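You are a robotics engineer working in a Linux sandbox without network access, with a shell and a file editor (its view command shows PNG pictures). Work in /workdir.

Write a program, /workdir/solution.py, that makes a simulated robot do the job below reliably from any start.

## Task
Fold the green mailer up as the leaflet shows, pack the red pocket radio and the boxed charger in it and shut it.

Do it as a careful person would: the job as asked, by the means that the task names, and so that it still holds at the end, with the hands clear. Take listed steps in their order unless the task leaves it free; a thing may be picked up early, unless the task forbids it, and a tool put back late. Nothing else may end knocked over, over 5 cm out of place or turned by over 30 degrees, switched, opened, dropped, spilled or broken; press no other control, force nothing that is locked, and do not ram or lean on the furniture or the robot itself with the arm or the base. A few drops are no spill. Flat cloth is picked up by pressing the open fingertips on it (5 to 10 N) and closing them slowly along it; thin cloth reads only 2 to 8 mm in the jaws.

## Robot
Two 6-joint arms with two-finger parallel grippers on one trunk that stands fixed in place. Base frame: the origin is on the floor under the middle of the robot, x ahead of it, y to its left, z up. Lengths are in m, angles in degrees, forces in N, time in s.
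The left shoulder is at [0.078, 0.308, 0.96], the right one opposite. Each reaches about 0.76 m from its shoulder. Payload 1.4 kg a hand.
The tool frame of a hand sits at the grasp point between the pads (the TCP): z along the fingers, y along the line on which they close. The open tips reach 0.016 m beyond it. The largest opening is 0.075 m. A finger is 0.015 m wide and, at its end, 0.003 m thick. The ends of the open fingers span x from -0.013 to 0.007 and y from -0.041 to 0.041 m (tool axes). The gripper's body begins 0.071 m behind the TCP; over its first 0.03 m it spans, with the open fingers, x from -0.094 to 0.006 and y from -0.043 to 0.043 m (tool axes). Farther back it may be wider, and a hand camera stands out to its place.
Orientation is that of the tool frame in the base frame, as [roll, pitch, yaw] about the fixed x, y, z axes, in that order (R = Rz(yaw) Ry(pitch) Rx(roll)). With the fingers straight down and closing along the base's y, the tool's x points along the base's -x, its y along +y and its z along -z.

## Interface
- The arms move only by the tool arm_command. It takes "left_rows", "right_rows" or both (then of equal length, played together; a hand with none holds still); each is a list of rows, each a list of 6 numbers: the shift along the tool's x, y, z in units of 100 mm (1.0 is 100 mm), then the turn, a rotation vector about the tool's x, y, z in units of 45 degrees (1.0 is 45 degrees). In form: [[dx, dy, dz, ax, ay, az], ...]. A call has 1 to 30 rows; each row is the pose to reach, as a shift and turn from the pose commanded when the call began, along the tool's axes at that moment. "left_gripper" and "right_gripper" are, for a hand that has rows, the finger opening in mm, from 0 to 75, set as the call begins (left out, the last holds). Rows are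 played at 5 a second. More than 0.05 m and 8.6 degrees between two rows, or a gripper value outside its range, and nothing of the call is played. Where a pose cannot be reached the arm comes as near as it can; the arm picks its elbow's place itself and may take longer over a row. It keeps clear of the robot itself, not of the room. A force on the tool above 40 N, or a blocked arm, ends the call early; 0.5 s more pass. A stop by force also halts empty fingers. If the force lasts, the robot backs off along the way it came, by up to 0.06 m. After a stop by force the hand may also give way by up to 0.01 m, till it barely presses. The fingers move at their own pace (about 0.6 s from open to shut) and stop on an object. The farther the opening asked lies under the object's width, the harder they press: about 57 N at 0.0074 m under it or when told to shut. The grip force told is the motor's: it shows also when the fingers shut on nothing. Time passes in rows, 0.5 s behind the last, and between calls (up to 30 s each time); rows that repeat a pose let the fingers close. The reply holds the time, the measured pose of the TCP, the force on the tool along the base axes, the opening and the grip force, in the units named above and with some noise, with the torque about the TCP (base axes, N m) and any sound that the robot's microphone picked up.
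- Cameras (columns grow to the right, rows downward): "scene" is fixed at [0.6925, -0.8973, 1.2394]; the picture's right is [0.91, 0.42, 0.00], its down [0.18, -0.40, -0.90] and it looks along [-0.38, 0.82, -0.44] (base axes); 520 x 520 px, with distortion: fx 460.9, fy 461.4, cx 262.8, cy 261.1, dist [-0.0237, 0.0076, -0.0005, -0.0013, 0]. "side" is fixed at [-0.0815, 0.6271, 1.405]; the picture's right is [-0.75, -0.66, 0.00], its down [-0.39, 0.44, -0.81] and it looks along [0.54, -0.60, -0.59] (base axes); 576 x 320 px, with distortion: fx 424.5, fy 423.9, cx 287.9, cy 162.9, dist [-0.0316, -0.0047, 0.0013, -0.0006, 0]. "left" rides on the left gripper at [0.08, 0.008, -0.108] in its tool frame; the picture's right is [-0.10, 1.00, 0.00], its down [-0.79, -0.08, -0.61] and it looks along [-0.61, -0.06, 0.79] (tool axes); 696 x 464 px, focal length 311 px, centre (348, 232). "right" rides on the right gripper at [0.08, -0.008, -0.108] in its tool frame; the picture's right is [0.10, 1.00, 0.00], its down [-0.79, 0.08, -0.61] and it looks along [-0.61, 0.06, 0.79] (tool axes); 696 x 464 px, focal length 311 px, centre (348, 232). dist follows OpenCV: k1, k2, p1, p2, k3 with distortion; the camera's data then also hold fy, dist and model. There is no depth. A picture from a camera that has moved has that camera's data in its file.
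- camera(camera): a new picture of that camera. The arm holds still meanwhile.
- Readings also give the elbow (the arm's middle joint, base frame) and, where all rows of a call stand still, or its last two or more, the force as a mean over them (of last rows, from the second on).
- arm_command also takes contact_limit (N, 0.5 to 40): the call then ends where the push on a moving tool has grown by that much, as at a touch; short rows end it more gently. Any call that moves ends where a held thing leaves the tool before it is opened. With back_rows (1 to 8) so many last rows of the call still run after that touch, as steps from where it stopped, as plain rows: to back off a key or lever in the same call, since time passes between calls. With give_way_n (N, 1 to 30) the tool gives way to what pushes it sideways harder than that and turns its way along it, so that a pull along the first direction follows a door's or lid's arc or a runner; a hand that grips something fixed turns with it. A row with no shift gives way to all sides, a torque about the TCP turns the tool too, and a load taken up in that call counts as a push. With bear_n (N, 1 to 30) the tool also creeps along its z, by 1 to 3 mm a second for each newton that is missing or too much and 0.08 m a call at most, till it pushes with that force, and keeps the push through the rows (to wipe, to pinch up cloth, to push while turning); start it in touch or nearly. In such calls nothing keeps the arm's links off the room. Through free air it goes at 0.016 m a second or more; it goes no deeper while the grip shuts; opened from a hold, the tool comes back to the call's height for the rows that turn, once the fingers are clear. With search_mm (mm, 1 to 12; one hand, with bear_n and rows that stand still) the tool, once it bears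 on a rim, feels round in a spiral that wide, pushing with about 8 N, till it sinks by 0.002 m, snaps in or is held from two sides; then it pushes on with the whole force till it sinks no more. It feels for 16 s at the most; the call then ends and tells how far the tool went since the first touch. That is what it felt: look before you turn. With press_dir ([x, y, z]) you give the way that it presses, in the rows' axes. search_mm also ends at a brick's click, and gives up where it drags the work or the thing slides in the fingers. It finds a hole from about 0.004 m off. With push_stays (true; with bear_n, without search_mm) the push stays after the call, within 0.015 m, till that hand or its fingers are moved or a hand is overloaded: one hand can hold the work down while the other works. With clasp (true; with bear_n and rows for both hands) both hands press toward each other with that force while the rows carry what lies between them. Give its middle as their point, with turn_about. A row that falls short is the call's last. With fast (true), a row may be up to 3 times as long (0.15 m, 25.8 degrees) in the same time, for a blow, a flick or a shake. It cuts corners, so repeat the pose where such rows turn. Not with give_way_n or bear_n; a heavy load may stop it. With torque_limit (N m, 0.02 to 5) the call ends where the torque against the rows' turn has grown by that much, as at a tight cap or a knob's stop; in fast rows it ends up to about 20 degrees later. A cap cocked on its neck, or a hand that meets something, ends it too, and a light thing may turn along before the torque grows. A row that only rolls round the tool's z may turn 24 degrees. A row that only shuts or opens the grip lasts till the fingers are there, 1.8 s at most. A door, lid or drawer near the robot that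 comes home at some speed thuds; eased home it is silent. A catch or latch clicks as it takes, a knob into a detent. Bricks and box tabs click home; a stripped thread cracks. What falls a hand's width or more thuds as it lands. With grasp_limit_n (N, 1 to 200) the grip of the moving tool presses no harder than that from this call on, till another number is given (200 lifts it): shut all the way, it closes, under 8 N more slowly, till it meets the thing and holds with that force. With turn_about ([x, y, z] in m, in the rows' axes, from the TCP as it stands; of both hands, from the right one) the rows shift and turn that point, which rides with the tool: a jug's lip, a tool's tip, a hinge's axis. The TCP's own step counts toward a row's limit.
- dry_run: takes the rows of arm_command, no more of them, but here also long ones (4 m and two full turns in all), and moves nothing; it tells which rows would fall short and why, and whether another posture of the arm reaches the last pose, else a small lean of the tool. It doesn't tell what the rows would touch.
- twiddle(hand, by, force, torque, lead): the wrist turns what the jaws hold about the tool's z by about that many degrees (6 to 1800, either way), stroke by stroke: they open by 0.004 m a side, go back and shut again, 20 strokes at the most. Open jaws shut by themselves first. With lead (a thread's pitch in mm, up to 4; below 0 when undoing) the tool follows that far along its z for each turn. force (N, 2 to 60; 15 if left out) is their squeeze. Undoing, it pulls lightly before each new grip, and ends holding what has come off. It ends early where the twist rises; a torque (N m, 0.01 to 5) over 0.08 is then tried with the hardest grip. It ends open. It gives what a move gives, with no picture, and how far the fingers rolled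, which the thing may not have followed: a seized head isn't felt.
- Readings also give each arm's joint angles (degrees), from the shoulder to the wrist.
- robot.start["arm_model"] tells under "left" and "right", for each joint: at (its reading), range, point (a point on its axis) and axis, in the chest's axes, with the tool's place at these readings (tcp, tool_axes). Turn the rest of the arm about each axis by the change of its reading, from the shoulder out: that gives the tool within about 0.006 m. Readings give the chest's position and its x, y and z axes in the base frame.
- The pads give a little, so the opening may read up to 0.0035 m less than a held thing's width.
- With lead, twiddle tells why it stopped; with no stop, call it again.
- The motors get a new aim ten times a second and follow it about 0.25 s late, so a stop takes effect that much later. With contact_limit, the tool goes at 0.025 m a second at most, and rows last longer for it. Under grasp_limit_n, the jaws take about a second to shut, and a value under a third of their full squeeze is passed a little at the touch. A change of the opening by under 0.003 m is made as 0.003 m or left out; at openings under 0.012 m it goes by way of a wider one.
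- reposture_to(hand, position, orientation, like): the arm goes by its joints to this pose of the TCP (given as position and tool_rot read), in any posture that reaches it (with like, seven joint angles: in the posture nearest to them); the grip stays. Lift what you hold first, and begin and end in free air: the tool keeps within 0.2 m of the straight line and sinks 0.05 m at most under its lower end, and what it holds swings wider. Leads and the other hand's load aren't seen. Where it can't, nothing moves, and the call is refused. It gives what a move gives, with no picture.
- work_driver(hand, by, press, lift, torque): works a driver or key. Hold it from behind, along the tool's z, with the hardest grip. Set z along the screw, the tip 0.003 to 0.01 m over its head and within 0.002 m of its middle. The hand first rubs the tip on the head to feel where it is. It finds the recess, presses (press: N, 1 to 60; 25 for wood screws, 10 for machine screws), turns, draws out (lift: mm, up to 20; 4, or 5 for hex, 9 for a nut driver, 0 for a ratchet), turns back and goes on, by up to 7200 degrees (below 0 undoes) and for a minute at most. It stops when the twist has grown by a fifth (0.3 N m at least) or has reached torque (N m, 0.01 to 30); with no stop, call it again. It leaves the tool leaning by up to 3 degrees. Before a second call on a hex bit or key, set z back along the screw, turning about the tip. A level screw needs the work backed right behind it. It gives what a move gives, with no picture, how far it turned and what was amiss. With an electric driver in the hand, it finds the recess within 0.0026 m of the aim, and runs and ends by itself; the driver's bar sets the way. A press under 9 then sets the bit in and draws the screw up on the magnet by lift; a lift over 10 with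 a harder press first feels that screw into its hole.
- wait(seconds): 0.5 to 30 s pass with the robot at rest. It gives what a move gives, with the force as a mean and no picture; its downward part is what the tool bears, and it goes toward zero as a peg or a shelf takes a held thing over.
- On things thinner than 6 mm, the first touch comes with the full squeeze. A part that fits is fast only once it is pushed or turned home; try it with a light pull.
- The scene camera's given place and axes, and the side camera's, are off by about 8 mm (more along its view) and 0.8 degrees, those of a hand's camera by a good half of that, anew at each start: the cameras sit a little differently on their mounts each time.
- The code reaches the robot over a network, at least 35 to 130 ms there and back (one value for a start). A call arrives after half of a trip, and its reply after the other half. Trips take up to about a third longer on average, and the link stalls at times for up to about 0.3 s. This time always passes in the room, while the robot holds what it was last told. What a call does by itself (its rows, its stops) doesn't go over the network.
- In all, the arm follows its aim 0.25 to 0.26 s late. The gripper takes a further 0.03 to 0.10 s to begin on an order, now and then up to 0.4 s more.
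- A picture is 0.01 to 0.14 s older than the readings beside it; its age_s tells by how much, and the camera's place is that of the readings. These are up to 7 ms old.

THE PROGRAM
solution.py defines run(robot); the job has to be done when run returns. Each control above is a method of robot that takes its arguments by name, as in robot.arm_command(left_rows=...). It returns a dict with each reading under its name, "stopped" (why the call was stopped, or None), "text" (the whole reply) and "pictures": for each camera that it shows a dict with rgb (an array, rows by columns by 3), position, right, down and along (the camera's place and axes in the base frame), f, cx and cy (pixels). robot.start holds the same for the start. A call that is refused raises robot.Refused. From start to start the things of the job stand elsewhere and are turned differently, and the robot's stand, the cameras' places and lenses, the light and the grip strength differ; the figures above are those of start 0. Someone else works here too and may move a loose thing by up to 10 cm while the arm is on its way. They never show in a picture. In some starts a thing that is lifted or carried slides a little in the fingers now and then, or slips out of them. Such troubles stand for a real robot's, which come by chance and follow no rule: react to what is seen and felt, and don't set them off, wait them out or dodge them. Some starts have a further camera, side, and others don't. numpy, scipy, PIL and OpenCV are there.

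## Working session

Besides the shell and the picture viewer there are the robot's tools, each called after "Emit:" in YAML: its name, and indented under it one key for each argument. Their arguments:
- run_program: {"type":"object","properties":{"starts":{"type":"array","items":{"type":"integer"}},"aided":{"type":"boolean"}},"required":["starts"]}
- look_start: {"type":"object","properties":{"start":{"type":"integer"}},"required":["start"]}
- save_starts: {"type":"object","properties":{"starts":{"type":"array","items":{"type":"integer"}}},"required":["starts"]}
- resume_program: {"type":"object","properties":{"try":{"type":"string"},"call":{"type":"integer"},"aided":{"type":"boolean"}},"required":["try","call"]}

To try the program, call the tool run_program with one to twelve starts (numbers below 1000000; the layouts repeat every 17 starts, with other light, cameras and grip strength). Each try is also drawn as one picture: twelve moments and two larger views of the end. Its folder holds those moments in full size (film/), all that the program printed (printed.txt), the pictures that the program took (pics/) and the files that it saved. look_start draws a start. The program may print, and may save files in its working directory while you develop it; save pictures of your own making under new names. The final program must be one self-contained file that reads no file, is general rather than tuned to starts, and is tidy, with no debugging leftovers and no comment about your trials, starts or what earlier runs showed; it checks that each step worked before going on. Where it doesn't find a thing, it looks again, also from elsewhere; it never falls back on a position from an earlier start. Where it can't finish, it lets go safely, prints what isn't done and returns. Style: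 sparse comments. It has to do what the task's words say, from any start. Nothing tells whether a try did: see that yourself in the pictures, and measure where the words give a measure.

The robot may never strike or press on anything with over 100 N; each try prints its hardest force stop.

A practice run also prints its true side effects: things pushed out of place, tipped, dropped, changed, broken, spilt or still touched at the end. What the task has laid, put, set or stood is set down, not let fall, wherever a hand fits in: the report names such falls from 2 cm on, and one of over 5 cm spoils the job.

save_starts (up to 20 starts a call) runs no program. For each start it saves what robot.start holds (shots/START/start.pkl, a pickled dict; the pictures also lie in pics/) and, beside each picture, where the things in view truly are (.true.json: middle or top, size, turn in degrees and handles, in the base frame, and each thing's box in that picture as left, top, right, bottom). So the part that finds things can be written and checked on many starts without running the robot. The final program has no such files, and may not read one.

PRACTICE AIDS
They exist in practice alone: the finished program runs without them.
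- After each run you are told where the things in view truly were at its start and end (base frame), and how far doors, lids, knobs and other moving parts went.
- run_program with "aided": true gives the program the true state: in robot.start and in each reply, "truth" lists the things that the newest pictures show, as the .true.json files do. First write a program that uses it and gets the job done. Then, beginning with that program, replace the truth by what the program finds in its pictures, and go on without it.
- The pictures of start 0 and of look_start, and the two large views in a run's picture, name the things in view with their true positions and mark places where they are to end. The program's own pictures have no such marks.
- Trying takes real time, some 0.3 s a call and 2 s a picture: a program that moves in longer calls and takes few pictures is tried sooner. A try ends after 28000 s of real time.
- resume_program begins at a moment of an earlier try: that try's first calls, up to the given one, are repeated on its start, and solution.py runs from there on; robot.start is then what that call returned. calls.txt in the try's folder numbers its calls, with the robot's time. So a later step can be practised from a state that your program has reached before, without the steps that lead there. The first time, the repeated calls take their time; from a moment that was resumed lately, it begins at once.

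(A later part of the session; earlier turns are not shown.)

```bash
cd /workdir && cat src/job.py
```

```text
def bearing_from(hand, point):
    return np.degrees(np.arctan2(point[1] - 0.3 * SIDE[hand], point[0] - 0.06))


def with_tip(R, point, tip=TIP):
    return pose(R, point - R @ tip)


def raised(T, height):
    return pose(p=height * UP) @ T


def hovering(hand, point, z):
    toward = bearing_from(hand, point)
    return with_tip(slanted(toward, 24, toward + 180), vec(*point[:2], z))


def pad(opening, side):
    """End of one finger's pad, in tool axes."""
    return mm(1, side * opening / 2, 16)


class Job:
    def __init__(self, robot):
        self.rig = Rig(robot)
        self.arms = self.rig.arms
        self.mailer = self.table = self.held = None
        self.stand = Stand(3, 3, 0)
        self.items = job_items()

    def room(self, hand, poses):
        """The least clearance at these poses: from the joints' ends, the robot's beam, the stand and upright card."""
        card = self.mailer.rim()
        card, least = card[card[:, 2] > TABLE + 0.025], 1.0
        for T in poses:
            least = min(least, 0.005 * self.arms[hand].slack(T))
            if least < 0:
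                break
            pts = apply(T, HULL_POINTS)
            x, _, z = np.vstack([pts, apply(self.arms[hand].reading_for(T), HULL_POINTS)]).T
            beam = np.maximum(x - 0.14, np.abs(z - 0.885) - 0.045)
            inside = (apply(inv(T), card) @ HULL_PLANES[:, :3].T + HULL_PLANES[:, 3]).max(1)
            least = min(least, beam.min(), self.stand.clearance(pts).min(), inside.min(initial=1))
        return least

    def way(self, hand, A, B):
        """Poses on the straight line from A to B that turn as the joints would."""
        arm = self.arms[hand]
        q0, q1 = (inverse(hand, arm.reading_for(arm.leant_in(T))) for T in (A, B))
        return [pose(arm.true(forward(hand, q0 + s * (q1 - q0))[0])[:3, :3], A[:3, 3] + s * (B[:3, 3] - A[:3, 3]))
                for s in np.linspace(0, 1, 7)[1:-1]] + [B]

    def route(self, hand, T):
        """The straight way to a pose, or else the detour with most room."""
        here = self.arms[hand].aim()
        best = self.way(hand, here, T)
        score = lambda poses: min(0.01, self.room(hand, poses[:-1]))
        detours = [[pose(p=(0.06, 0, 0.02)) @ best[2]], [raised(best[2], 0.08)], [PARKED[hand]]]
        detours += [[hovering(hand, P[:3, 3], z) for P in (here, T)] for z in (0.92, 0.99)]
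        for vias in detours:
            if score(best) < 0.01 and min(map(self.arms[hand].slack, vias)) > 2:
                best = max(best, [P for A, B in zip([here, *vias], [*vias, T]) for P in self.way(hand, A, B)], key=score)
        if score(best) < 0.003: log(self, f'TIGHT route {hand} {score(best):.3f}')  #D
        return best

    def travel(self, goals, opening=None):
        grips = None if opening is None else dict.fromkeys(goals, opening)
        self.rig.move({hand: self.route(hand, T) for hand, T in goals.items()}, grips, speed=0.04, spin=7.5, rest=2)
        astray = [hand for hand in goals if self.arms[hand].lag() > 1.4]
        if astray: log(self, f'ASTRAY {astray} {[self.arms[h].lag() for h in astray]}')  #D
        self.rig.mend(astray, astray)

    def at(self, R, x, y, z, tip=TIP):
        """Tool pose from axes and a fingertip's place (mm) in the mailer's frame."""
        return self.mailer.place @ with_tip(R, mm(x, y, z), tip)

    def leaning(self, hand, R, point, force, tip=TIP):
        return self.arms[hand].pushing(self.at(R, *point, tip), self.mailer.place[:3, :3] @ force, tip)

    def tip_at(self, hand, tip=TIP):
        return 1000 * apply(inv(self.mailer.place) @ self.arms[hand].true(), tip)

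    def pin(self, hand, R, x, y, force=12.0, opening=0, above=90):
        """Hold the card down on the table."""
        self.rig.move({hand: self.at(R, x, y, above)}, {hand: opening})
        self.rig.move({hand: [self.at(R, x, y, 10), self.at(R, x, y, 3), self.at(R, x, y, 0),
                              self.leaning(hand, R, (x, y, CARD), -force * UP)]}, speed=0.02, spin=4, rest=1)

    def unpin(self, hand, height=0.08):
        T = self.arms[hand].true()
        self.rig.move({hand: [T, raised(T, 0.008), raised(T, height)]}, speed=0.02, spin=4)

    def drag(self, tracks, force=6.0):
        """Press each hand's shut fingertips on something and draw it along a track of poses."""
        down, along, ends = {}, {}, {}
        for hand, poses in tracks.items():
            arm, track = self.arms[hand], np.array([apply(T, TIP) for T in poses])
            ways = [d / (np.linalg.norm(d) + 0.0005) for d in np.gradient(track, axis=0)]
            down[hand] = [raised(poses[0], h) for h in (0.01, 0.002, -0.001)] + [arm.pushing(poses[0], -force * UP)]
            along[hand] = [arm.pushing(T, force * (0.55 * way - UP)) for T, way in zip(poses, ways)]
            ends[hand] = track[-1] + 0.005 * ways[-1]
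        self.travel({hand: raised(poses[0], 0.08) for hand, poses in tracks.items()}, 0)
        self.rig.move(down, speed=0.02, spin=4, rest=1)
        self.rig.move(along, speed=0.02, spin=4, rest=1)
        short = {hand: np.clip((end - apply(self.arms[hand].true(), TIP)) * (1, 1, 0), -0.025, 0.025) for hand, end in ends.items()}
        self.rig.move({hand: pose(p=short[hand]) @ along[hand][-1] for hand in tracks}, speed=0.01, rest=1)
        ends = {hand: self.arms[hand].true() for hand in tracks}
        self.rig.move({hand: [T, raised(T, 0.008), raised(T, 0.09)] for hand, T in ends.items()}, speed=0.02, spin=4)

    def withdraw(self):
        """Let go of the card and back both hands out along their fingers."""
        self.rig.move({}, {hand: min(75, self.rig.width(hand) + 20) for hand in HANDS}, rest=3, grasp_limit_n=200)
        for hand, arm in self.arms.items():
            T = arm.true()
            back = raised(T @ pose(p=mm(0, 0, -35)), 0.003)
            way = [T, back, raised(back, max(0.0, TABLE + 0.13 - back[2, 3]))]
            self.rig.move({hand: [W for W in way if arm.slack(W) > 0] or [T]}, speed=0.015, spin=4)

    def lift_edge(self, hand, arc, reach, R, stages):
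        """Swing a flat flap up by the grip of a finger pad on its edge; a stage is an angle, a push inward and one upward."""
        tip, inward = pad(46, np.sign(R[:, 1] @ arc.out(0))), -arc.out(0)
        start, level = arc.point(0, reach + 10) * (1, 1, 0), inward * inward
        for _ in range(4):
            self.rig.move({hand: self.at(R, *(start + 40 * UP), tip)}, {hand: 46})
            self.rig.move({hand: [self.at(R, *(start + 5 * UP), tip), self.leaning(hand, R, start, -3 * UP, tip)]}, speed=0.015, rest=1)
            line = start * (1 - level) + self.tip_at(hand, tip)[2] * UP
            for push in (2.0, 3.2, 4.4, 7.2, 10):
                here = line + level * self.tip_at(hand, tip)
                if (arc.origin - here) @ inward < reach - 10:
                    break
                self.rig.move({hand: self.leaning(hand, R, here + inward, push * inward - 2 * UP, tip)}, speed=0.005, rest=1)
                log(self, f'push {push} floor {line[2]:.1f} {self.tip_at(hand, tip)} other {self.tip_at(hand, tip * (1, -1, 1))[2]:.1f}')  #D
            here = self.tip_at(hand, tip)
            radius = (arc.origin - here) @ inward
            way = [(here + radius * (inward + arc.out(angle)), push * inward + lift * UP) for angle, push, lift in stages]
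            if abs(radius - reach) < 7:
                self.rig.move({hand: [self.leaning(hand, R, *step, tip) for step in way]}, speed=0.004, rest=1)
            slip = (self.tip_at(hand, tip) - way[-1][0]) @ inward
            log(self, f'lift r{radius:.0f} slip{slip:.0f}')  #D
            T = self.arms[hand].true()
            self.rig.move({hand: [T, pose(p=self.mailer.place[:3, :3] @ (0.005 * UP - 0.03 * inward)) @ T]})
            if abs(radius - reach) < 7 and slip < 12:
                return
        raise Mishap('a flap could not be lifted')

    def sweep(self, hand, steps, tip=TIP):
        """Lead a fingertip through steps of axes, place and force, making up for its lag."""
        lead = np.zeros(3)
        for R, point, force in steps:
            self.rig.move({hand: self.leaning(hand, R, point + lead, force, tip)}, speed=0.008, rest=1)
            lead = np.clip(lead + 0.8 * (point - self.tip_at(hand, tip)), -20, 20)
        return lead

    def spot(self, panel, folds, x, y):
        """A point of a folded panel (mm) and the normal of its inner face, in the mailer's frame."""
        T = self.mailer.changed(folds, np.eye(4)).frames()[panel]
        return 1000 * apply(T, mm(x, y, 0)), T[:3, 2]

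    def observe(self, doubts=None, hands=HANDS):
        """Update the mailer's place and creases from the hands' cameras; tells whether they fit the pictures."""
        if 'DRY' in globals(): return True  #D
        doubts = {name: 3 for name, angle in self.mailer.folds.items() if angle} | (doubts or {})
        views = [self.rig.look(hand) for hand in hands]
        sighting = Sighting(views, self.mailer, self.stand)
        mailer = refine(sighting.search(self.mailer, doubts), views, doubts)
        fits = sighting.mismatch(mailer) < 0.15
        seen(self, mailer, doubts, sighting, views)  #D
        if fits:
            self.mailer = mailer
        return fits

    def box_view(self, hand, farther, middle=(0, -20, 30)):
        target = apply(self.mailer.place, mm(*middle)) + (0, SIDE[hand] * (0.08 + farther), 0)
        toward = bearing_from(hand, target)
        poses = [viewing(target - back * heading(toward), slanted(toward, 12, toward + 180), distance + farther)
                 for back in (0, 0.05, 0.1, 0.18) for distance in (0.3, 0.36, 0.42)]
        return max(poses, key=lambda T: min(0.015, self.room(hand, [T])))

    def blank_view(self, hand, farther):
        return self.box_view(hand, farther, (0, 35, 0))

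    def flank_view(self, hand, farther):
        R = self.mailer.place[:3, :3] @ sided(hand, 180, 12, 0)
        return viewing(apply(self.mailer.place, mm(-SIDE[hand] * 105, -8, 25)), R, 0.3 + farther)

    def lid_view(self, hand, farther):
        target = apply(self.mailer.place, mm(0, 25, 85))
        toward = bearing_from(hand, target) - 10 * SIDE[hand]
        return viewing(target, slanted(toward, 32, toward + 180), 0.37 + farther) @ about(mm(80, 0, -108), (0, 1, 0), -9)

    def overlook(self, doubts=None, view=None):
        """Look at the mailer from both sides."""
        for farther in (0, 0.06, 0.03):
            self.attempt(lambda: self.travel({hand: (view or self.box_view)(hand, farther) for hand in HANDS}, 75))
            if self.observe(doubts):
                return
            doubts = dict.fromkeys(list(PANELS)[1:], 15)
        raise Trouble('the mailer is not seen in the shape that it should have')

    def clamp(self, hand, force):
        self.rig.move({}, {hand: 0}, rest=5, grasp_limit_n=force)
        if not 1.1 < self.rig.width(hand) < 7:
            raise Mishap('the fingers missed the card')

    def attempt(self, step):
        try:
            step()
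        except Mishap as mishap:
            log(self, f'MISHAP {str(mishap)[:70]}')  #D
            self.withdraw()

    def repeat(self, step, check, what, tries=3):
        """Do a step till a check finds it done."""
        for _ in range(tries):
            self.attempt(step)
            if check():
                return
            log(self, 'AGAIN ' + what)  #D
        raise Trouble(what)


def sided(hand, toward, tilt, camera):
    """Tool axes given for the right hand, mirrored for the left."""
    return slanted(toward, tilt, camera) if hand == 'right' else slanted(180 - toward, tilt, 180 - camera)


def other(hand):
    return 'left' if hand == 'right' else 'right'


class Arc:
    """The swing of a flap about its crease, in the mailer's frame (mm)."""

    def __init__(self, x, y, outward):
        self.origin, self.outward, self.inward = vec(x, y, CARD / 2), outward, outward + 180

    def out(self, angle):
        return np.cos(np.radians(angle)) * heading(self.outward) + np.sin(np.radians(angle)) * UP

    def up(self, angle):
        return self.out(angle + 90)

    def point(self, angle, reach):
        return self.origin + reach * self.out(angle)

    def push(self, R, angle, reach, force=0.0):
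        """The step that puts the shut fingertips on the flap's outer face."""
        return R, self.point(angle, reach) - (CARD / 2 + 3) * self.up(angle) * min(1, angle / 30), force * self.up(angle)
```

```bash
cd /workdir && cat src/setting.py
```

```text
PIVOT, BENCH = pose(p=mm(0, 35, 0)), on_table(0.38, -0.03, -90)
SPOTS = [(s * x, y) for s in (1, -1) for x, y in ((190, 0), (125, 0), (112, 78), (112, -76), (50, -85), (50, 25), (100, 160), (45, 235))]
OVERVIEW = (((0.22, 0.42, 0.95), 3, 0), ((0.27, 0.54, 0.99), 14, -35), ((0.33, 0.36, 1.02), 20, 0), ((0.30, 0.2, 0.99), 14, 45))


class Setting(Job):
    """Finds the things and brings the blank to where both hands can work on it."""

    def overview(self):
        views = []
        for (x, y, z), tilt, toward in OVERVIEW:
            self.rig.move({hand: pose(slanted(s * toward, tilt, 180 + s * toward), (x, s * y, z)) for hand, s in SIDE.items()},
                          dict.fromkeys(HANDS, 75), speed=0.04, rest=2)
            views += [self.rig.look(hand) for hand in HANDS]
        self.rig.move(PARKED, speed=0.04)
        return views

    def look_around(self):
        for hand in HANDS:
            self.rig.settle(hand)
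        self.rig.move(PARKED)
        self.calibration = Calibration(self.rig)
        for _ in range(3):
            views = self.overview()
            place = self.calibration.survey(find_blank(views + [self.rig.look('scene')])[0], 5)
            if place is not None:
                break
        else:
            raise Trouble('the blank does not lie still')
        for view in views:
            self.rig.locate(view)
        views += self.calibration.views
        self.mailer = Mailer(place)
        self.table = Table(views, self.mailer)
        self.stand = find_stand(views, self.mailer) or self.stand
        self.choose_places()
        report(self, views); pickle.dump((views, self.mailer), open('views.pkl', 'wb'))  #D
        for item in self.items:
            if not item.find(views, self.top()):
                self.seek(item)
            report_item(self, item)  #D

    def top(self):
        return (self.table.margin(GRID) > 0.02) & (self.stand.clearance(GRID) > 0.01)

    def choose_places(self):
        """Where the front and back walls are folded, where the rest is, and where the blank has room to turn."""
        foot = apply(self.stand.place, vec((0, 0, 0), (0, 0.1, 0)))[:, 0].mean()
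        x = max(np.clip(foot - 0.11, 0.335, 0.38), min(self.table.near + 0.075, 0.39))
        ys = np.arange(-0.035, -0.2, -0.01)
        y = max(ys[:5], key=lambda y: min(0.03, self.stand.clearance(Mailer(on_table(x, y, 180)).rim()).min()))
        self.first = on_table(x, y, 180)
        behind_ear = mm(-255, 128, 35), mm(-155, 100, 9)
        self.home = max((BENCH @ pose(turn(UP, angle)) for angle in (0, 10, 17, 23)), key=lambda P: min(0.024, *self.stand.clearance(apply(P, behind_ear))))
        self.turning = max((vec(max(x, 0.355), w, TABLE) for w in ys[ys <= y]), key=lambda p: min(0.26, self.stand.clearance(p)))

    def stroke(self, place):
        """The places that the blank passes in its next slide, or None where it has arrived."""
        shift, angle = gap(place, self.first)
        if shift < 0.012 and angle < 4:
            return None
        here, goal = place @ PIVOT, self.first @ PIVOT
        share = wrap(yaw_of(goal) - yaw_of(here)) / max(1, np.ceil(angle / 45))
        aims = [(goal[:3, 3], share)] * bool(angle <= 45) + [(self.turning, share * part) for part in (1, 0.5, 0)]
        ways = []
        for point, rotation in aims:
            shift = (point - here[:3, 3]) * min(1, 0.14 / (np.linalg.norm(point - here[:3, 3]) + 1e-9))
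            ways.append([on_table(*(here[:3, 3] + s * shift)[:2], yaw_of(here) + s * rotation) @ inv(PIVOT) for s in np.linspace(0, 1, 9)])
        clearance = lambda P: self.stand.clearance(self.mailer.changed(place=P).rim()).min()
        enough = min(0.022, clearance(place) - 0.002)
        return max(ways, key=lambda way: min(enough, *map(clearance, way)))

    def finger_track(self, hand, points, tilts=(24, 38, 5, -14), cameras=(180,)):
        """Poses that lead shut fingertips along some points, or None; fingers that point ahead would jam."""
        toward = bearing_from(hand, points[len(points) // 2])
        ways = [d / (np.linalg.norm(d) + 0.001) for d in np.diff(points, axis=0)]
        for tilt, swing, camera in product(tilts, (0, -60 * SIDE[hand]), cameras):
            poses = [with_tip(slanted(toward + swing, tilt, toward + camera), p) for p in points]
            if (ways @ poses[0][:3, 2]).max() < 0.13 and self.room(hand, [*poses[::4], raised(poses[0], 0.08), raised(poses[-1], 0.09)]) > 0.022:
                return poses
        return None

    def tracks(self, way):
        """For both hands, tracks on two far-apart spots of the blank, or None."""
        options = {hand: [] for hand in HANDS}
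        for spot in SPOTS:
            points = np.array([apply(P, mm(*spot, 2)) for P in way])
            for hand in HANDS:
                poses = self.table.margin(points).min() > 0.025 and self.finger_track(hand, points)
                if poses:
                    options[hand].append((points, poses))
        best, tracks = 0.15, None
        for (a, left), (b, right) in product(options['left'], options['right']):
            apart = (a - b)[:, 1].min()
            wrists = apart - 0.15 * (left[0][1, 2] - right[0][1, 2])
            if (score := min(apart, wrists - 0.06, 0.6 - apart) + 0.1 * min(0, left[0][2, 2] * right[0][2, 2] - 0.8)) > best:
                best, tracks = score, {'left': left, 'right': right}
        return tracks

    def place_blank(self):
        for _ in range(14):
            way = self.stroke(self.mailer.place)
            if way is None:
                return
            tracks = self.tracks(way) or self.tracks(way := way[:5])
            if tracks is None:
                raise Trouble('the blank lies out of reach')
            self.attempt(lambda: self.drag(tracks))
            self.mailer = self.mailer.changed(place=way[-1])
            self.overlook(view=self.blank_view)
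        raise Trouble('the blank does not slide where it should')

    def set_up(self):
        for _ in range(3):
            self.place_blank()
            self.travel(PARKED, 75)
            place = self.calibration.survey(self.mailer.place, 3)
            if place is not None:
                self.mailer = Mailer(place)
                report(self)  #D
                return
            self.overlook(view=self.blank_view)
        raise Trouble('the blank does not lie still')

    def turning_way(self):
        """The places that the mailer passes from the first working place to the second."""
        stops = [self.first, on_table(*self.turning[:2], 195), on_table(*self.turning[:2], 255), self.home]
        return [blend(A, B, s) for A, B, n in zip(stops, stops[1:], (2, 4, 2)) for s in np.arange(1, n + 1) / n]


def gripping(place, item, flip, tilt):
    """The tool pose that takes an item across its width, the fingertips tilted along its length."""
    camera = yaw_of(place) + flip
    return with_tip(slanted(camera + 180, tilt, camera), place[:3, 3] + mm(0, 0, item.size[2] - GRIP_DEPTH))


def backed(T, distance):
    return T @ pose(p=(0, 0, -distance))


GRIP_DEPTH = 11
PLAIN_TILTS, ALL_TILTS = (0, 10), (0, 10, -10, 20, -20, 28, -28, 35, -35)


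class Handling(Setting):
    """Picks the items up and sets them down."""

    def grasp(self, item, place, tilts):
        """The hand, pose and tilt for taking an item at a place, or None."""
        for tilt in tilts:
            options = [(hand, gripping(place, item, flip, tilt)) for hand in HANDS for flip in (0, 180) if SIDE[hand] * place[1, 3] > -0.1]
            rooms = [self.room(hand, [T, backed(T, 0.09), raised(T, 0.04)]) for hand, T in options]
            if max(rooms) > 0.02:
                return *options[int(np.argmax(rooms))], tilt
        return None

    def views_of(self, point, count):
        """Pictures of a point from directions far apart."""
        hand = 'left' if point[1] > self.home[1, 3] else 'right'
        toward, views = bearing_from(hand, point), []
        for swing, tilt, distance in ((-50, 12, 0.28), (50, 12, 0.28), (0, 22, 0.32), (0, 5, 0.3), (-25, 20, 0.36), (25, 20, 0.36), (0, 30, 0.42)):
            T = viewing(point, slanted(toward + swing, tilt, toward + swing + 180), distance)
            if len(views) < count and self.room(hand, [T]) > 0.02:
                self.travel({hand: T}, 75)
                views.append(self.rig.look(hand))
        return views

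    def seek(self, item):
        """Find an item anew: round its last place, then all over the table."""
        views = [] if item.place is None else self.views_of(item.place[:3, 3], 3)
        if views and item.find(views, self.top()):
            return
        for y, x in product((0.2, 0.42, -0.2, -0.42, 0.0), (0.13, 0.32)):
            self.travel(PARKED)
            views += self.views_of(vec(self.table.near + x, y, TABLE), 2)
            if views and item.find(views, self.top()):
                return
        raise Trouble(f'the {item.name} is not to be seen')

    def tow(self, item):
        """Draw an item that no grasp reaches toward the nearer arm."""
        hand = 'left' if item.place[1, 3] > self.home[1, 3] else 'right'
        home = vec(max(0.36, self.table.near + 0.08), SIDE[hand] * 0.36, TABLE)
        way = unit(home - item.place[:3, 3])
        reach = 1 / np.max(np.abs(way @ item.place[:3, :2]) / (item.size[:2] / 2000 - 0.014))
        start = item.place[:3, 3] + reach * way + mm(0, 0, item.size[2])
        poses = self.finger_track(hand, [start + s * way for s in np.linspace(0, 0.08, 9)], (24, 38, 52), (90, -90))
        if poses is None:
            raise Trouble(f'the {item.name} lies out of reach')
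        self.drag({hand: poses}, 4.0)
        item.place = pose(p=0.08 * way) @ item.place
        self.seek(item)

    def holds(self, hand, item):
        return abs(self.rig.width(hand) - item.size[1]) < 6

    def pick_up(self, item):
        """Take an item and lift it a little; gives the hand and its tilt."""
        for _ in range(8):
            grasp = self.grasp(item, item.place, ALL_TILTS)
            if grasp is None:
                self.tow(item)
                continue
            (hand, T, tilt), expected = grasp, item.place
            self.travel({other(hand): PARKED[other(hand)], hand: backed(T, 0.09)}, 75)
            if not item.find([self.rig.look(hand)], self.top()) or gap(expected, item.place)[0] > 0.012:
                self.seek(item)
                self.travel({hand: backed(T, 0.09)})
            report_item(self, item)  #D
            shift, angle = gap(expected, item.place)
            if shift > 0.012 or angle > 8:
                continue
            T = item.place @ inv(expected) @ T
            self.rig.move({hand: backed(T, 0.03)}, speed=0.02, rest=1)
            lag = pose(p=T[:3, 3] - backed(self.arms[hand].true(), -0.03)[:3, 3])
            self.rig.move({hand: lag @ T}, speed=0.008, rest=2)
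            if self.arms[hand].true()[2, 3] < T[2, 3] + 0.005:
                self.rig.move({}, {hand: 0}, rest=7, grasp_limit_n=12)
                self.rig.lost_at = None
                self.held = hand, item, inv(self.arms[hand].true()) @ item.place
                if self.holds(hand, item):
                    self.rig.move({hand: raised(T, 0.035)}, speed=0.012, rest=1)
                if self.holds(hand, item):
                    return hand, tilt
            log(self, f'MISSED {item.name} w{self.rig.width(hand):.1f} dz{1000 * (self.arms[hand].true()[2, 3] - T[2, 3]):.1f}')  #D
            self.let_go(hand)
            self.seek(item)
        raise Trouble(f'the {item.name} could not be picked up')

    def let_go(self, hand):
        self.held = None
        self.rig.move({}, {hand: 75}, rest=3, grasp_limit_n=200)
        self.rig.move({hand: backed(self.arms[hand].aim(), 0.08)}, speed=0.02)

    def has_dropped(self):
        """Whether the held item is gone from the fingers; if so, its place is a guess."""
        hand, item, grip = self.held
        if self.holds(hand, item):
            return False
        place = (self.rig.lost_at or {hand: self.arms[hand].true()})[hand] @ grip
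        item.place, self.held = on_table(*place[:2, 3], yaw_of(place)), None
        log(self, f'DROPPED {item.name}')  #D
        return True

    def put_aside(self, area):
        """Set the held item down at the nearest place outside an area at which an upright hand can take it."""
        hand, item, grip = self.held
        here, distance = self.arms[hand].aim(), distance_from(area)
        others = [thing.place[:3, 3] for thing in self.items if thing is not item]
        points = GRID[::3, ::3][self.table.margin(GRID[::3, ::3]) > 0.06]
        points = points[(np.linalg.norm(points - (0.06, SIDE[hand] * 0.3, TABLE), axis=1) < 0.45) & (np.linalg.norm(points - others[0], axis=1) > 0.17)]
        points = points[np.argsort(np.linalg.norm(points - item.place[:3, 3], axis=1))]
        for point, swing in product(points, (0, 180, 35, 215, -35, 145, 90, -90)):
            place = on_table(*point[:2], bearing_from(hand, point) + swing)
            T = place @ inv(grip)
            if (item.apart(distance, place) > 0.035 and self.table.margin(item.corners(place)).min() > 0.025 and self.room(hand, [T, backed(T, 0.08)]) > 0.025
                    and self.grasp(item, place, (0,)) and self.room(hand, way := self.way(hand, here, raised(T, 0.035))) > 0.015):
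                break
        else:
            self.set_down()
            raise Trouble(f'there is no room to put the {item.name} aside')
        self.rig.move({hand: way}, speed=0.025, rest=1)
        if self.has_dropped():
            self.rig.move({hand: backed(way[-1], 0.06)}, {hand: 75}, grasp_limit_n=200)
            self.seek(item)
        else:
            self.set_down()

    def set_down(self):
        """Lower the held item onto the table right below it."""
        hand, item, grip = self.held
        place = self.arms[hand].true() @ grip
        self.rig.move({hand: raised(self.arms[hand].aim(), TABLE - 0.001 - place[2, 3])}, speed=0.008, rest=2)
        place = self.arms[hand].true() @ grip
        item.place = on_table(*place[:2, 3], yaw_of(place))
        self.let_go(hand)

    def working_area(self):
        """The cells that the blank, and the hands at their lowest, will pass over."""
        places = [self.mailer.place]
        while len(places) < 100 and (way := self.stroke(places[-1])):
            places += way[2::2]
        polygons = [pts for P in places for pts in Mailer(P).corners()]
        polygons += [pts for P in self.turning_way() for pts in Mailer(P, {'front': 70, 'back': 70}).corners()]
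        for P, x, y in ((self.first, (-110, 40), (-250, 300)), (self.home, (-260, 230), (-120, 130)), (BENCH, (-320, 320), (-120, 130))):
            polygons.append(apply(P, [mm(x[i], y[j], 0) for i, j in ((0, 0), (1, 0), (1, 1), (0, 1))]))
        return footprint(polygons)

    def clear_table(self):
        area = self.working_area()
        for item in self.items:
            for _ in range(4):
                if item.apart(distance_from(area), item.place) > 0.018:
                    break
                self.pick_up(item)
                self.put_aside(area)
            else:
                raise Trouble(f'the {item.name} could not be put out of the way')
        self.travel(PARKED, 75)
        self.overlook(view=self.blank_view)
```

```bash
cd /workdir && cat src/shut.py src/main.py
```

```text
# lid angle, tuck angle, the left fingertip's distance from the tuck's crease, push on the lid
LOWERING = ((5, 114, 41, 2.5), (17, 114, 41, 5.5), (29, 114, 41, 7), (39, 115, 41, 8), (47, 116, 41, 8.5), (54, 116, 41, 8.5),
            (60, 115, 40, 8.5), (66, 111, 31, 8.5), (73, 106, 19, 8.5))


def upright(hand, tilt):
    """Tool axes that close across the lid, tilted in from this hand's side, the camera outermost."""
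    return sided(hand, 180, tilt, 0)


class Shutting(Folding):
    def stow(self, level, tilt):
        """Set the held item down in the box, its underside at a level; the hand leans away from the lid."""
        hand, item, _ = self.held
        s, R = -SIDE[hand], turn((1, 0, 0), 11) @ upright(hand, tilt)
        spot = vec(-s * 10, 9, level + item.size[2] - GRIP_DEPTH + item.size[1] * 0.095)
        over = lambda height: spot + height * turn((1, 0, 0), 11)[:, 2]
        beside = self.at(upright(hand, tilt), s * 200, -25, 45)
        for way in (self.way(hand, self.arms[hand].aim(), beside), [self.at(R, s * 185, -35, 100), self.at(R, -s * 10, -20, 100)]):
            self.rig.move({hand: way}, speed=0.025)
            if self.has_dropped():
                self.rig.move({hand: self.at(R, s * 185, -35, 120)}, {hand: 75}, grasp_limit_n=200)
                return
        lead = self.sweep(hand, [(R, over(height), np.zeros(3)) for height in (65, 50, 25, 8, -1)])
        item.place, self.held = self.mailer.place @ pose(p=mm(*spot[:2], 0)), None
        self.rig.move({}, {hand: item.size[1] + 5}, rest=2)
        self.rig.move({hand: [self.at(R, *(over(height) + lead * (1, 1, 0))) for height in (12, 30, 70)]}, speed=0.008)
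        self.rig.move({hand: [self.at(R, 0, -35, 100), self.at(R, s * 70, -35, 115)]}, {hand: 75}, rest=1, grasp_limit_n=200)

    def bring(self, item, level):
        self.travel(PARKED, 75)
        while (grasp := self.pick_up(item))[1] not in PLAIN_TILTS:
            self.put_aside(np.linalg.norm(GRID - self.mailer.place[:3, 3], axis=-1) < 0.22)
        self.stow(level, grasp[1])

    def in_box(self, item, level):
        """Whether the item is seen in the box; a poorer likeness will do where it was set down there."""
        def shows(hands):
            likeness = best_match(item.top, [self.rig.look(hand) for hand in hands], apply(self.mailer.place, mm(0, 0, level + item.size[2])), 0.06)[0]
            log(self, f'{item.name} in box {likeness:.2f}')  #D
            return likeness > (0.36 if gap(item.place, self.mailer.place)[0] < 0.02 else item.LIKENESS)

        found = shows([min(HANDS, key=lambda hand: gap(self.arms[hand].aim(), self.mailer.place)[0])])
        self.check_place()
        if found or shows(HANDS):
            item.place = self.mailer.place
            return True
        self.travel(PARKED)
        self.seek(item)
        return False

    def pack(self):
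        self.mailer = self.mailer.changed({'front': 90, 'back': 90})
        self.work_at(on_table(max(0.368, self.table.near + 0.045), -0.03, -90))
        level = CARD
        for item in self.items:
            self.repeat(lambda: self.bring(item, level), lambda: self.in_box(item, level), f'the {item.name} does not get into the mailer', 4)
            level += item.size[2]

    def tuck_grip(self, hand, lid, tuck, down=0.0):
        point, _ = self.spot('tuck', {'back': 90, 'lid': lid, 'tuck': tuck}, -SIDE[hand] * 5, 224)
        return self.leaning(hand, turn((1, 0, 0), max(0, lid + tuck)) @ upright(hand, 20), point, -down * UP)

    def over_tuck(self, T):
        T = backed(T, 0.055)
        return about(apply(T, TIP), self.mailer.place[:3, 0], 12) @ T

    def hold_tuck(self, hand):
        folds = self.mailer.folds
        T = self.tuck_grip(hand, folds['lid'] + folds['back'] - 90, folds['tuck'])
        over = self.over_tuck(T)
        front = pose(p=self.mailer.place[:3, :3] @ mm(-SIDE[hand] * 20, -70, 0)) @ over
        self.rig.move({hand: [front, over]}, {hand: 50}, grasp_limit_n=200)
        self.rig.move({hand: T}, speed=0.012, rest=1)
        self.clamp(hand, 40)
        self.rig.move({hand: self.tuck_grip(hand, -4, 4, 7)}, speed=0.008, rest=1)

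    def leave_tuck(self, hand, tuck):
        T = self.tuck_grip(hand, 0, tuck)
        self.rig.move({hand: T}, speed=0.01, spin=5, rest=1)
        self.rig.move({}, {hand: 30}, rest=2, grasp_limit_n=200)
        over = self.over_tuck(T)
        self.rig.move({hand: [over, pose(p=self.mailer.place[:3, :3] @ mm(-SIDE[hand] * 50, -60 * (tuck < 30), 0)) @ over]}, speed=0.02)

    def wing(self, hand):
        s, name = -SIDE[hand], f'{hand} wing'

        def step(angle, force):
            hold = [np.interp(angle, (0, 60, 110, 165), column) for column in ((175, 165, 140, 120), (55, 55, 55, 55), (265, 255, 230, 210))]
            point, normal = self.spot(name, {'back': 90, 'lid': -4, name: angle}, s * 119, 166)
            return sided(hand, *hold), point - 7 * normal, force * normal

        aside = pose(p=self.mailer.place[:3, :3] @ mm(s * 50, -10, 10))
        first = self.leaning(hand, *step(-25, 0))
        self.rig.move({hand: [pose(p=self.mailer.place[:3, :3] @ mm(0, -90, 0)) @ aside @ first, aside @ first, first]}, {hand: 0})
        self.sweep(hand, [step(*a) for a in ((0, 2), (20, 4), (40, 3.5), (65, 3), (90, 3), (115, 3), (140, 3.8), (160, 4.5), (169, 5), (171, 5))])
        self.mailer = self.mailer.changed({name: 89})
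        back = [self.leaning(hand, *step(angle, 0)) for angle in (140, 115, 90, 65)]
        self.rig.move({hand: back + [pose(p=self.mailer.place[:3, :3] @ mm(s * 60, -50, 10)) @ back[-1]]}, speed=0.02)

    def fold_tuck(self, hand):
        self.rig.move({hand: [self.tuck_grip(hand, -5, angle, 5) for angle in range(12, 83, 10)]}, speed=0.008, spin=4, rest=2)
        self.rig.move({hand: [self.tuck_grip(hand, -5, angle, 3) for angle in (70, 55)]}, speed=0.008, spin=4)
        self.mailer = self.mailer.changed({'tuck': 42})
        self.leave_tuck(hand, 40)

    def on_lid(self, lid, force):
        point, normal = self.spot('lid', {'back': 89, 'lid': lid}, 12, 109.3 + np.interp(lid, (10, 40), (56, 38)))
        return self.leaning('right', slanted(178, 52, 268), point - np.interp(lid, (0, 90), (7, 4)) * normal, force * normal)

    def push_tuck(self, lid, tuck, reach, stiffness, press=None):
        """Lead the left fingertips to a point of the tuck, the right ones along on the lid; gives the card's stiffness as felt."""
        point, normal = self.spot('tuck', {'back': 90, 'lid': lid, 'tuck': tuck}, -4, 209.3 + reach)
        R, point = slanted(45, np.interp(lid, (0, 40), (60, 43)), 135), point - 5.5 * normal
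        holding_up = np.cross((1, 0, 0), normal) * (0.9 if press and lid < 62 else 0.0)
        goals = {'left': self.leaning('left', R, point, stiffness * (5.3 * normal + holding_up))}
        if press:
            goals['right'] = self.on_lid(lid, min(11, stiffness * press))
        self.rig.move(goals, speed=0.008, rest=1)
        give = (1000 * apply(inv(self.mailer.place) @ self.leaning('left', R, point, 5.3 * normal), TIP) - point) @ normal
        watch(self, f'{lid} {tuck} k{stiffness:.2f} give{give:.0f} err{(self.tip_at("left") - point).round()}')  #D
        return np.clip(stiffness + 0.7 * (point - self.tip_at('left')) @ normal / give, 0.7, 1.7) if lid < 58 else stiffness

    def shut(self):
        """The left hand leads the tuck behind the front wall while the right lowers the lid, then presses the lid home."""
        self.retire(*HANDS)
        R = slanted(45, 71, 135)
        flank = mm(-4, -8 * np.sign(R[2, 1]), -2)
        rim = lambda angle: self.spot('tuck', {'back': 90, 'tuck': angle}, -16, 260.3)[0] + 1.5 * UP
        self.rig.move({'left': [self.at(R, *(rim(40) + shift), flank) for shift in ((-90, -50, 25), 25 * UP, 3 * UP)]}, {'left': 0})
        self.sweep('left', [(R, rim(angle), -force * UP) for angle, force in ((52, 2), (68, 3), (84, 4))], flank)
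        stiffness = 0.9
        for tuck in (90, 99, 108, 114, 114):
            stiffness = self.push_tuck(0, tuck, 41, stiffness)
        first = self.on_lid(-8, 0)
        self.rig.move({'right': [pose(p=self.mailer.place[:3, :3] @ mm(120, 0, 0)) @ first, first]}, {'right': 0})
        for lid, tuck, reach, press in LOWERING:
            stiffness = self.push_tuck(lid, tuck, reach, stiffness, press)
        R = slanted(40, 33, 140)
        self.rig.move({'left': [self.at(slanted(45, 42, 135), -6, -56, 80), self.at(R, -10, -52, 102), self.at(R, -12, -36, 100)]}, speed=0.012, rest=1)
        self.sweep('left', [(R, vec(-12, -36, z), -force * UP) for z, force in ((75, 2), (62, 5), (60, 7))])
        watch(self, f'pressed to {self.tip_at("left")[2]:.1f}')  #D
        self.unpin('right', 0.05)
        self.unpin('left', 0.05)
        self.mailer = self.mailer.changed(dict.fromkeys(('back', 'lid', 'tuck', 'left wing', 'right wing'), 90))
        self.retire(*HANDS)

    def fold_wing(self, hand):
        """The other hand holds the lid by its tuck, and folds that after the second wing."""
        self.retire(*HANDS)
        self.hold_tuck(other(hand))
        self.wing(hand)
        if hand == 'left':
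            self.leave_tuck('right', 0)
        else:
            self.fold_tuck('left')

    def flaps_reach(self, least):
        self.check_place(doubts={'lid': 5, 'tuck': 10} | dict.fromkeys(least, 20), view=self.lid_view)
        return all(self.mailer.folds[name] >= angle for name, angle in least.items())

    def fold_flaps(self):
        self.flaps_reach({})
        self.repeat(lambda: self.fold_wing('left'), lambda: self.flaps_reach({'left wing': 76}), 'the left wing does not stay folded')
        self.repeat(lambda: self.fold_wing('right'), lambda: self.flaps_reach({'right wing': 76, 'tuck': 22}),
                    'the right wing and the tuck do not stay folded')

    def shut_lid(self):
        def is_shut():
            self.overlook({'lid': 25, 'tuck': 20}, self.lid_view)
            return self.mailer.folds['lid'] > 76 and self.mailer.folds['tuck'] > 75

        self.repeat(self.shut, is_shut, 'the lid does not shut', 1)
        self.travel(PARKED)


def stages(job):
    return [('finding the things', job.look_around), ('clearing room', job.clear_table), ('placing the blank', job.set_up),
            ('the front and back walls', job.stand_walls), ('the ears', job.fold_ears),
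            ('the left side wall', lambda: job.lock_side('left')), ('the right side wall', lambda: job.lock_side('right')),
            ('packing', job.pack), ('the wings and the tuck', job.fold_flaps), ('shutting the lid', job.shut_lid)]


def run(robot):
    job = Shutting(robot)
    todo = stages(job)
    try:
        while todo:
            todo[0][1]()
            todo.pop(0)
    except (Trouble, robot.Refused) as trouble:
        print(f'Stopped: {trouble}. Not done: {", ".join(name for name, _ in todo)}.')
        try:
            if job.held:
                job.set_down()
            job.withdraw()
        except (Trouble, robot.Refused) as trouble:
            print(f'The hands could not be drawn clear: {trouble}.')
```

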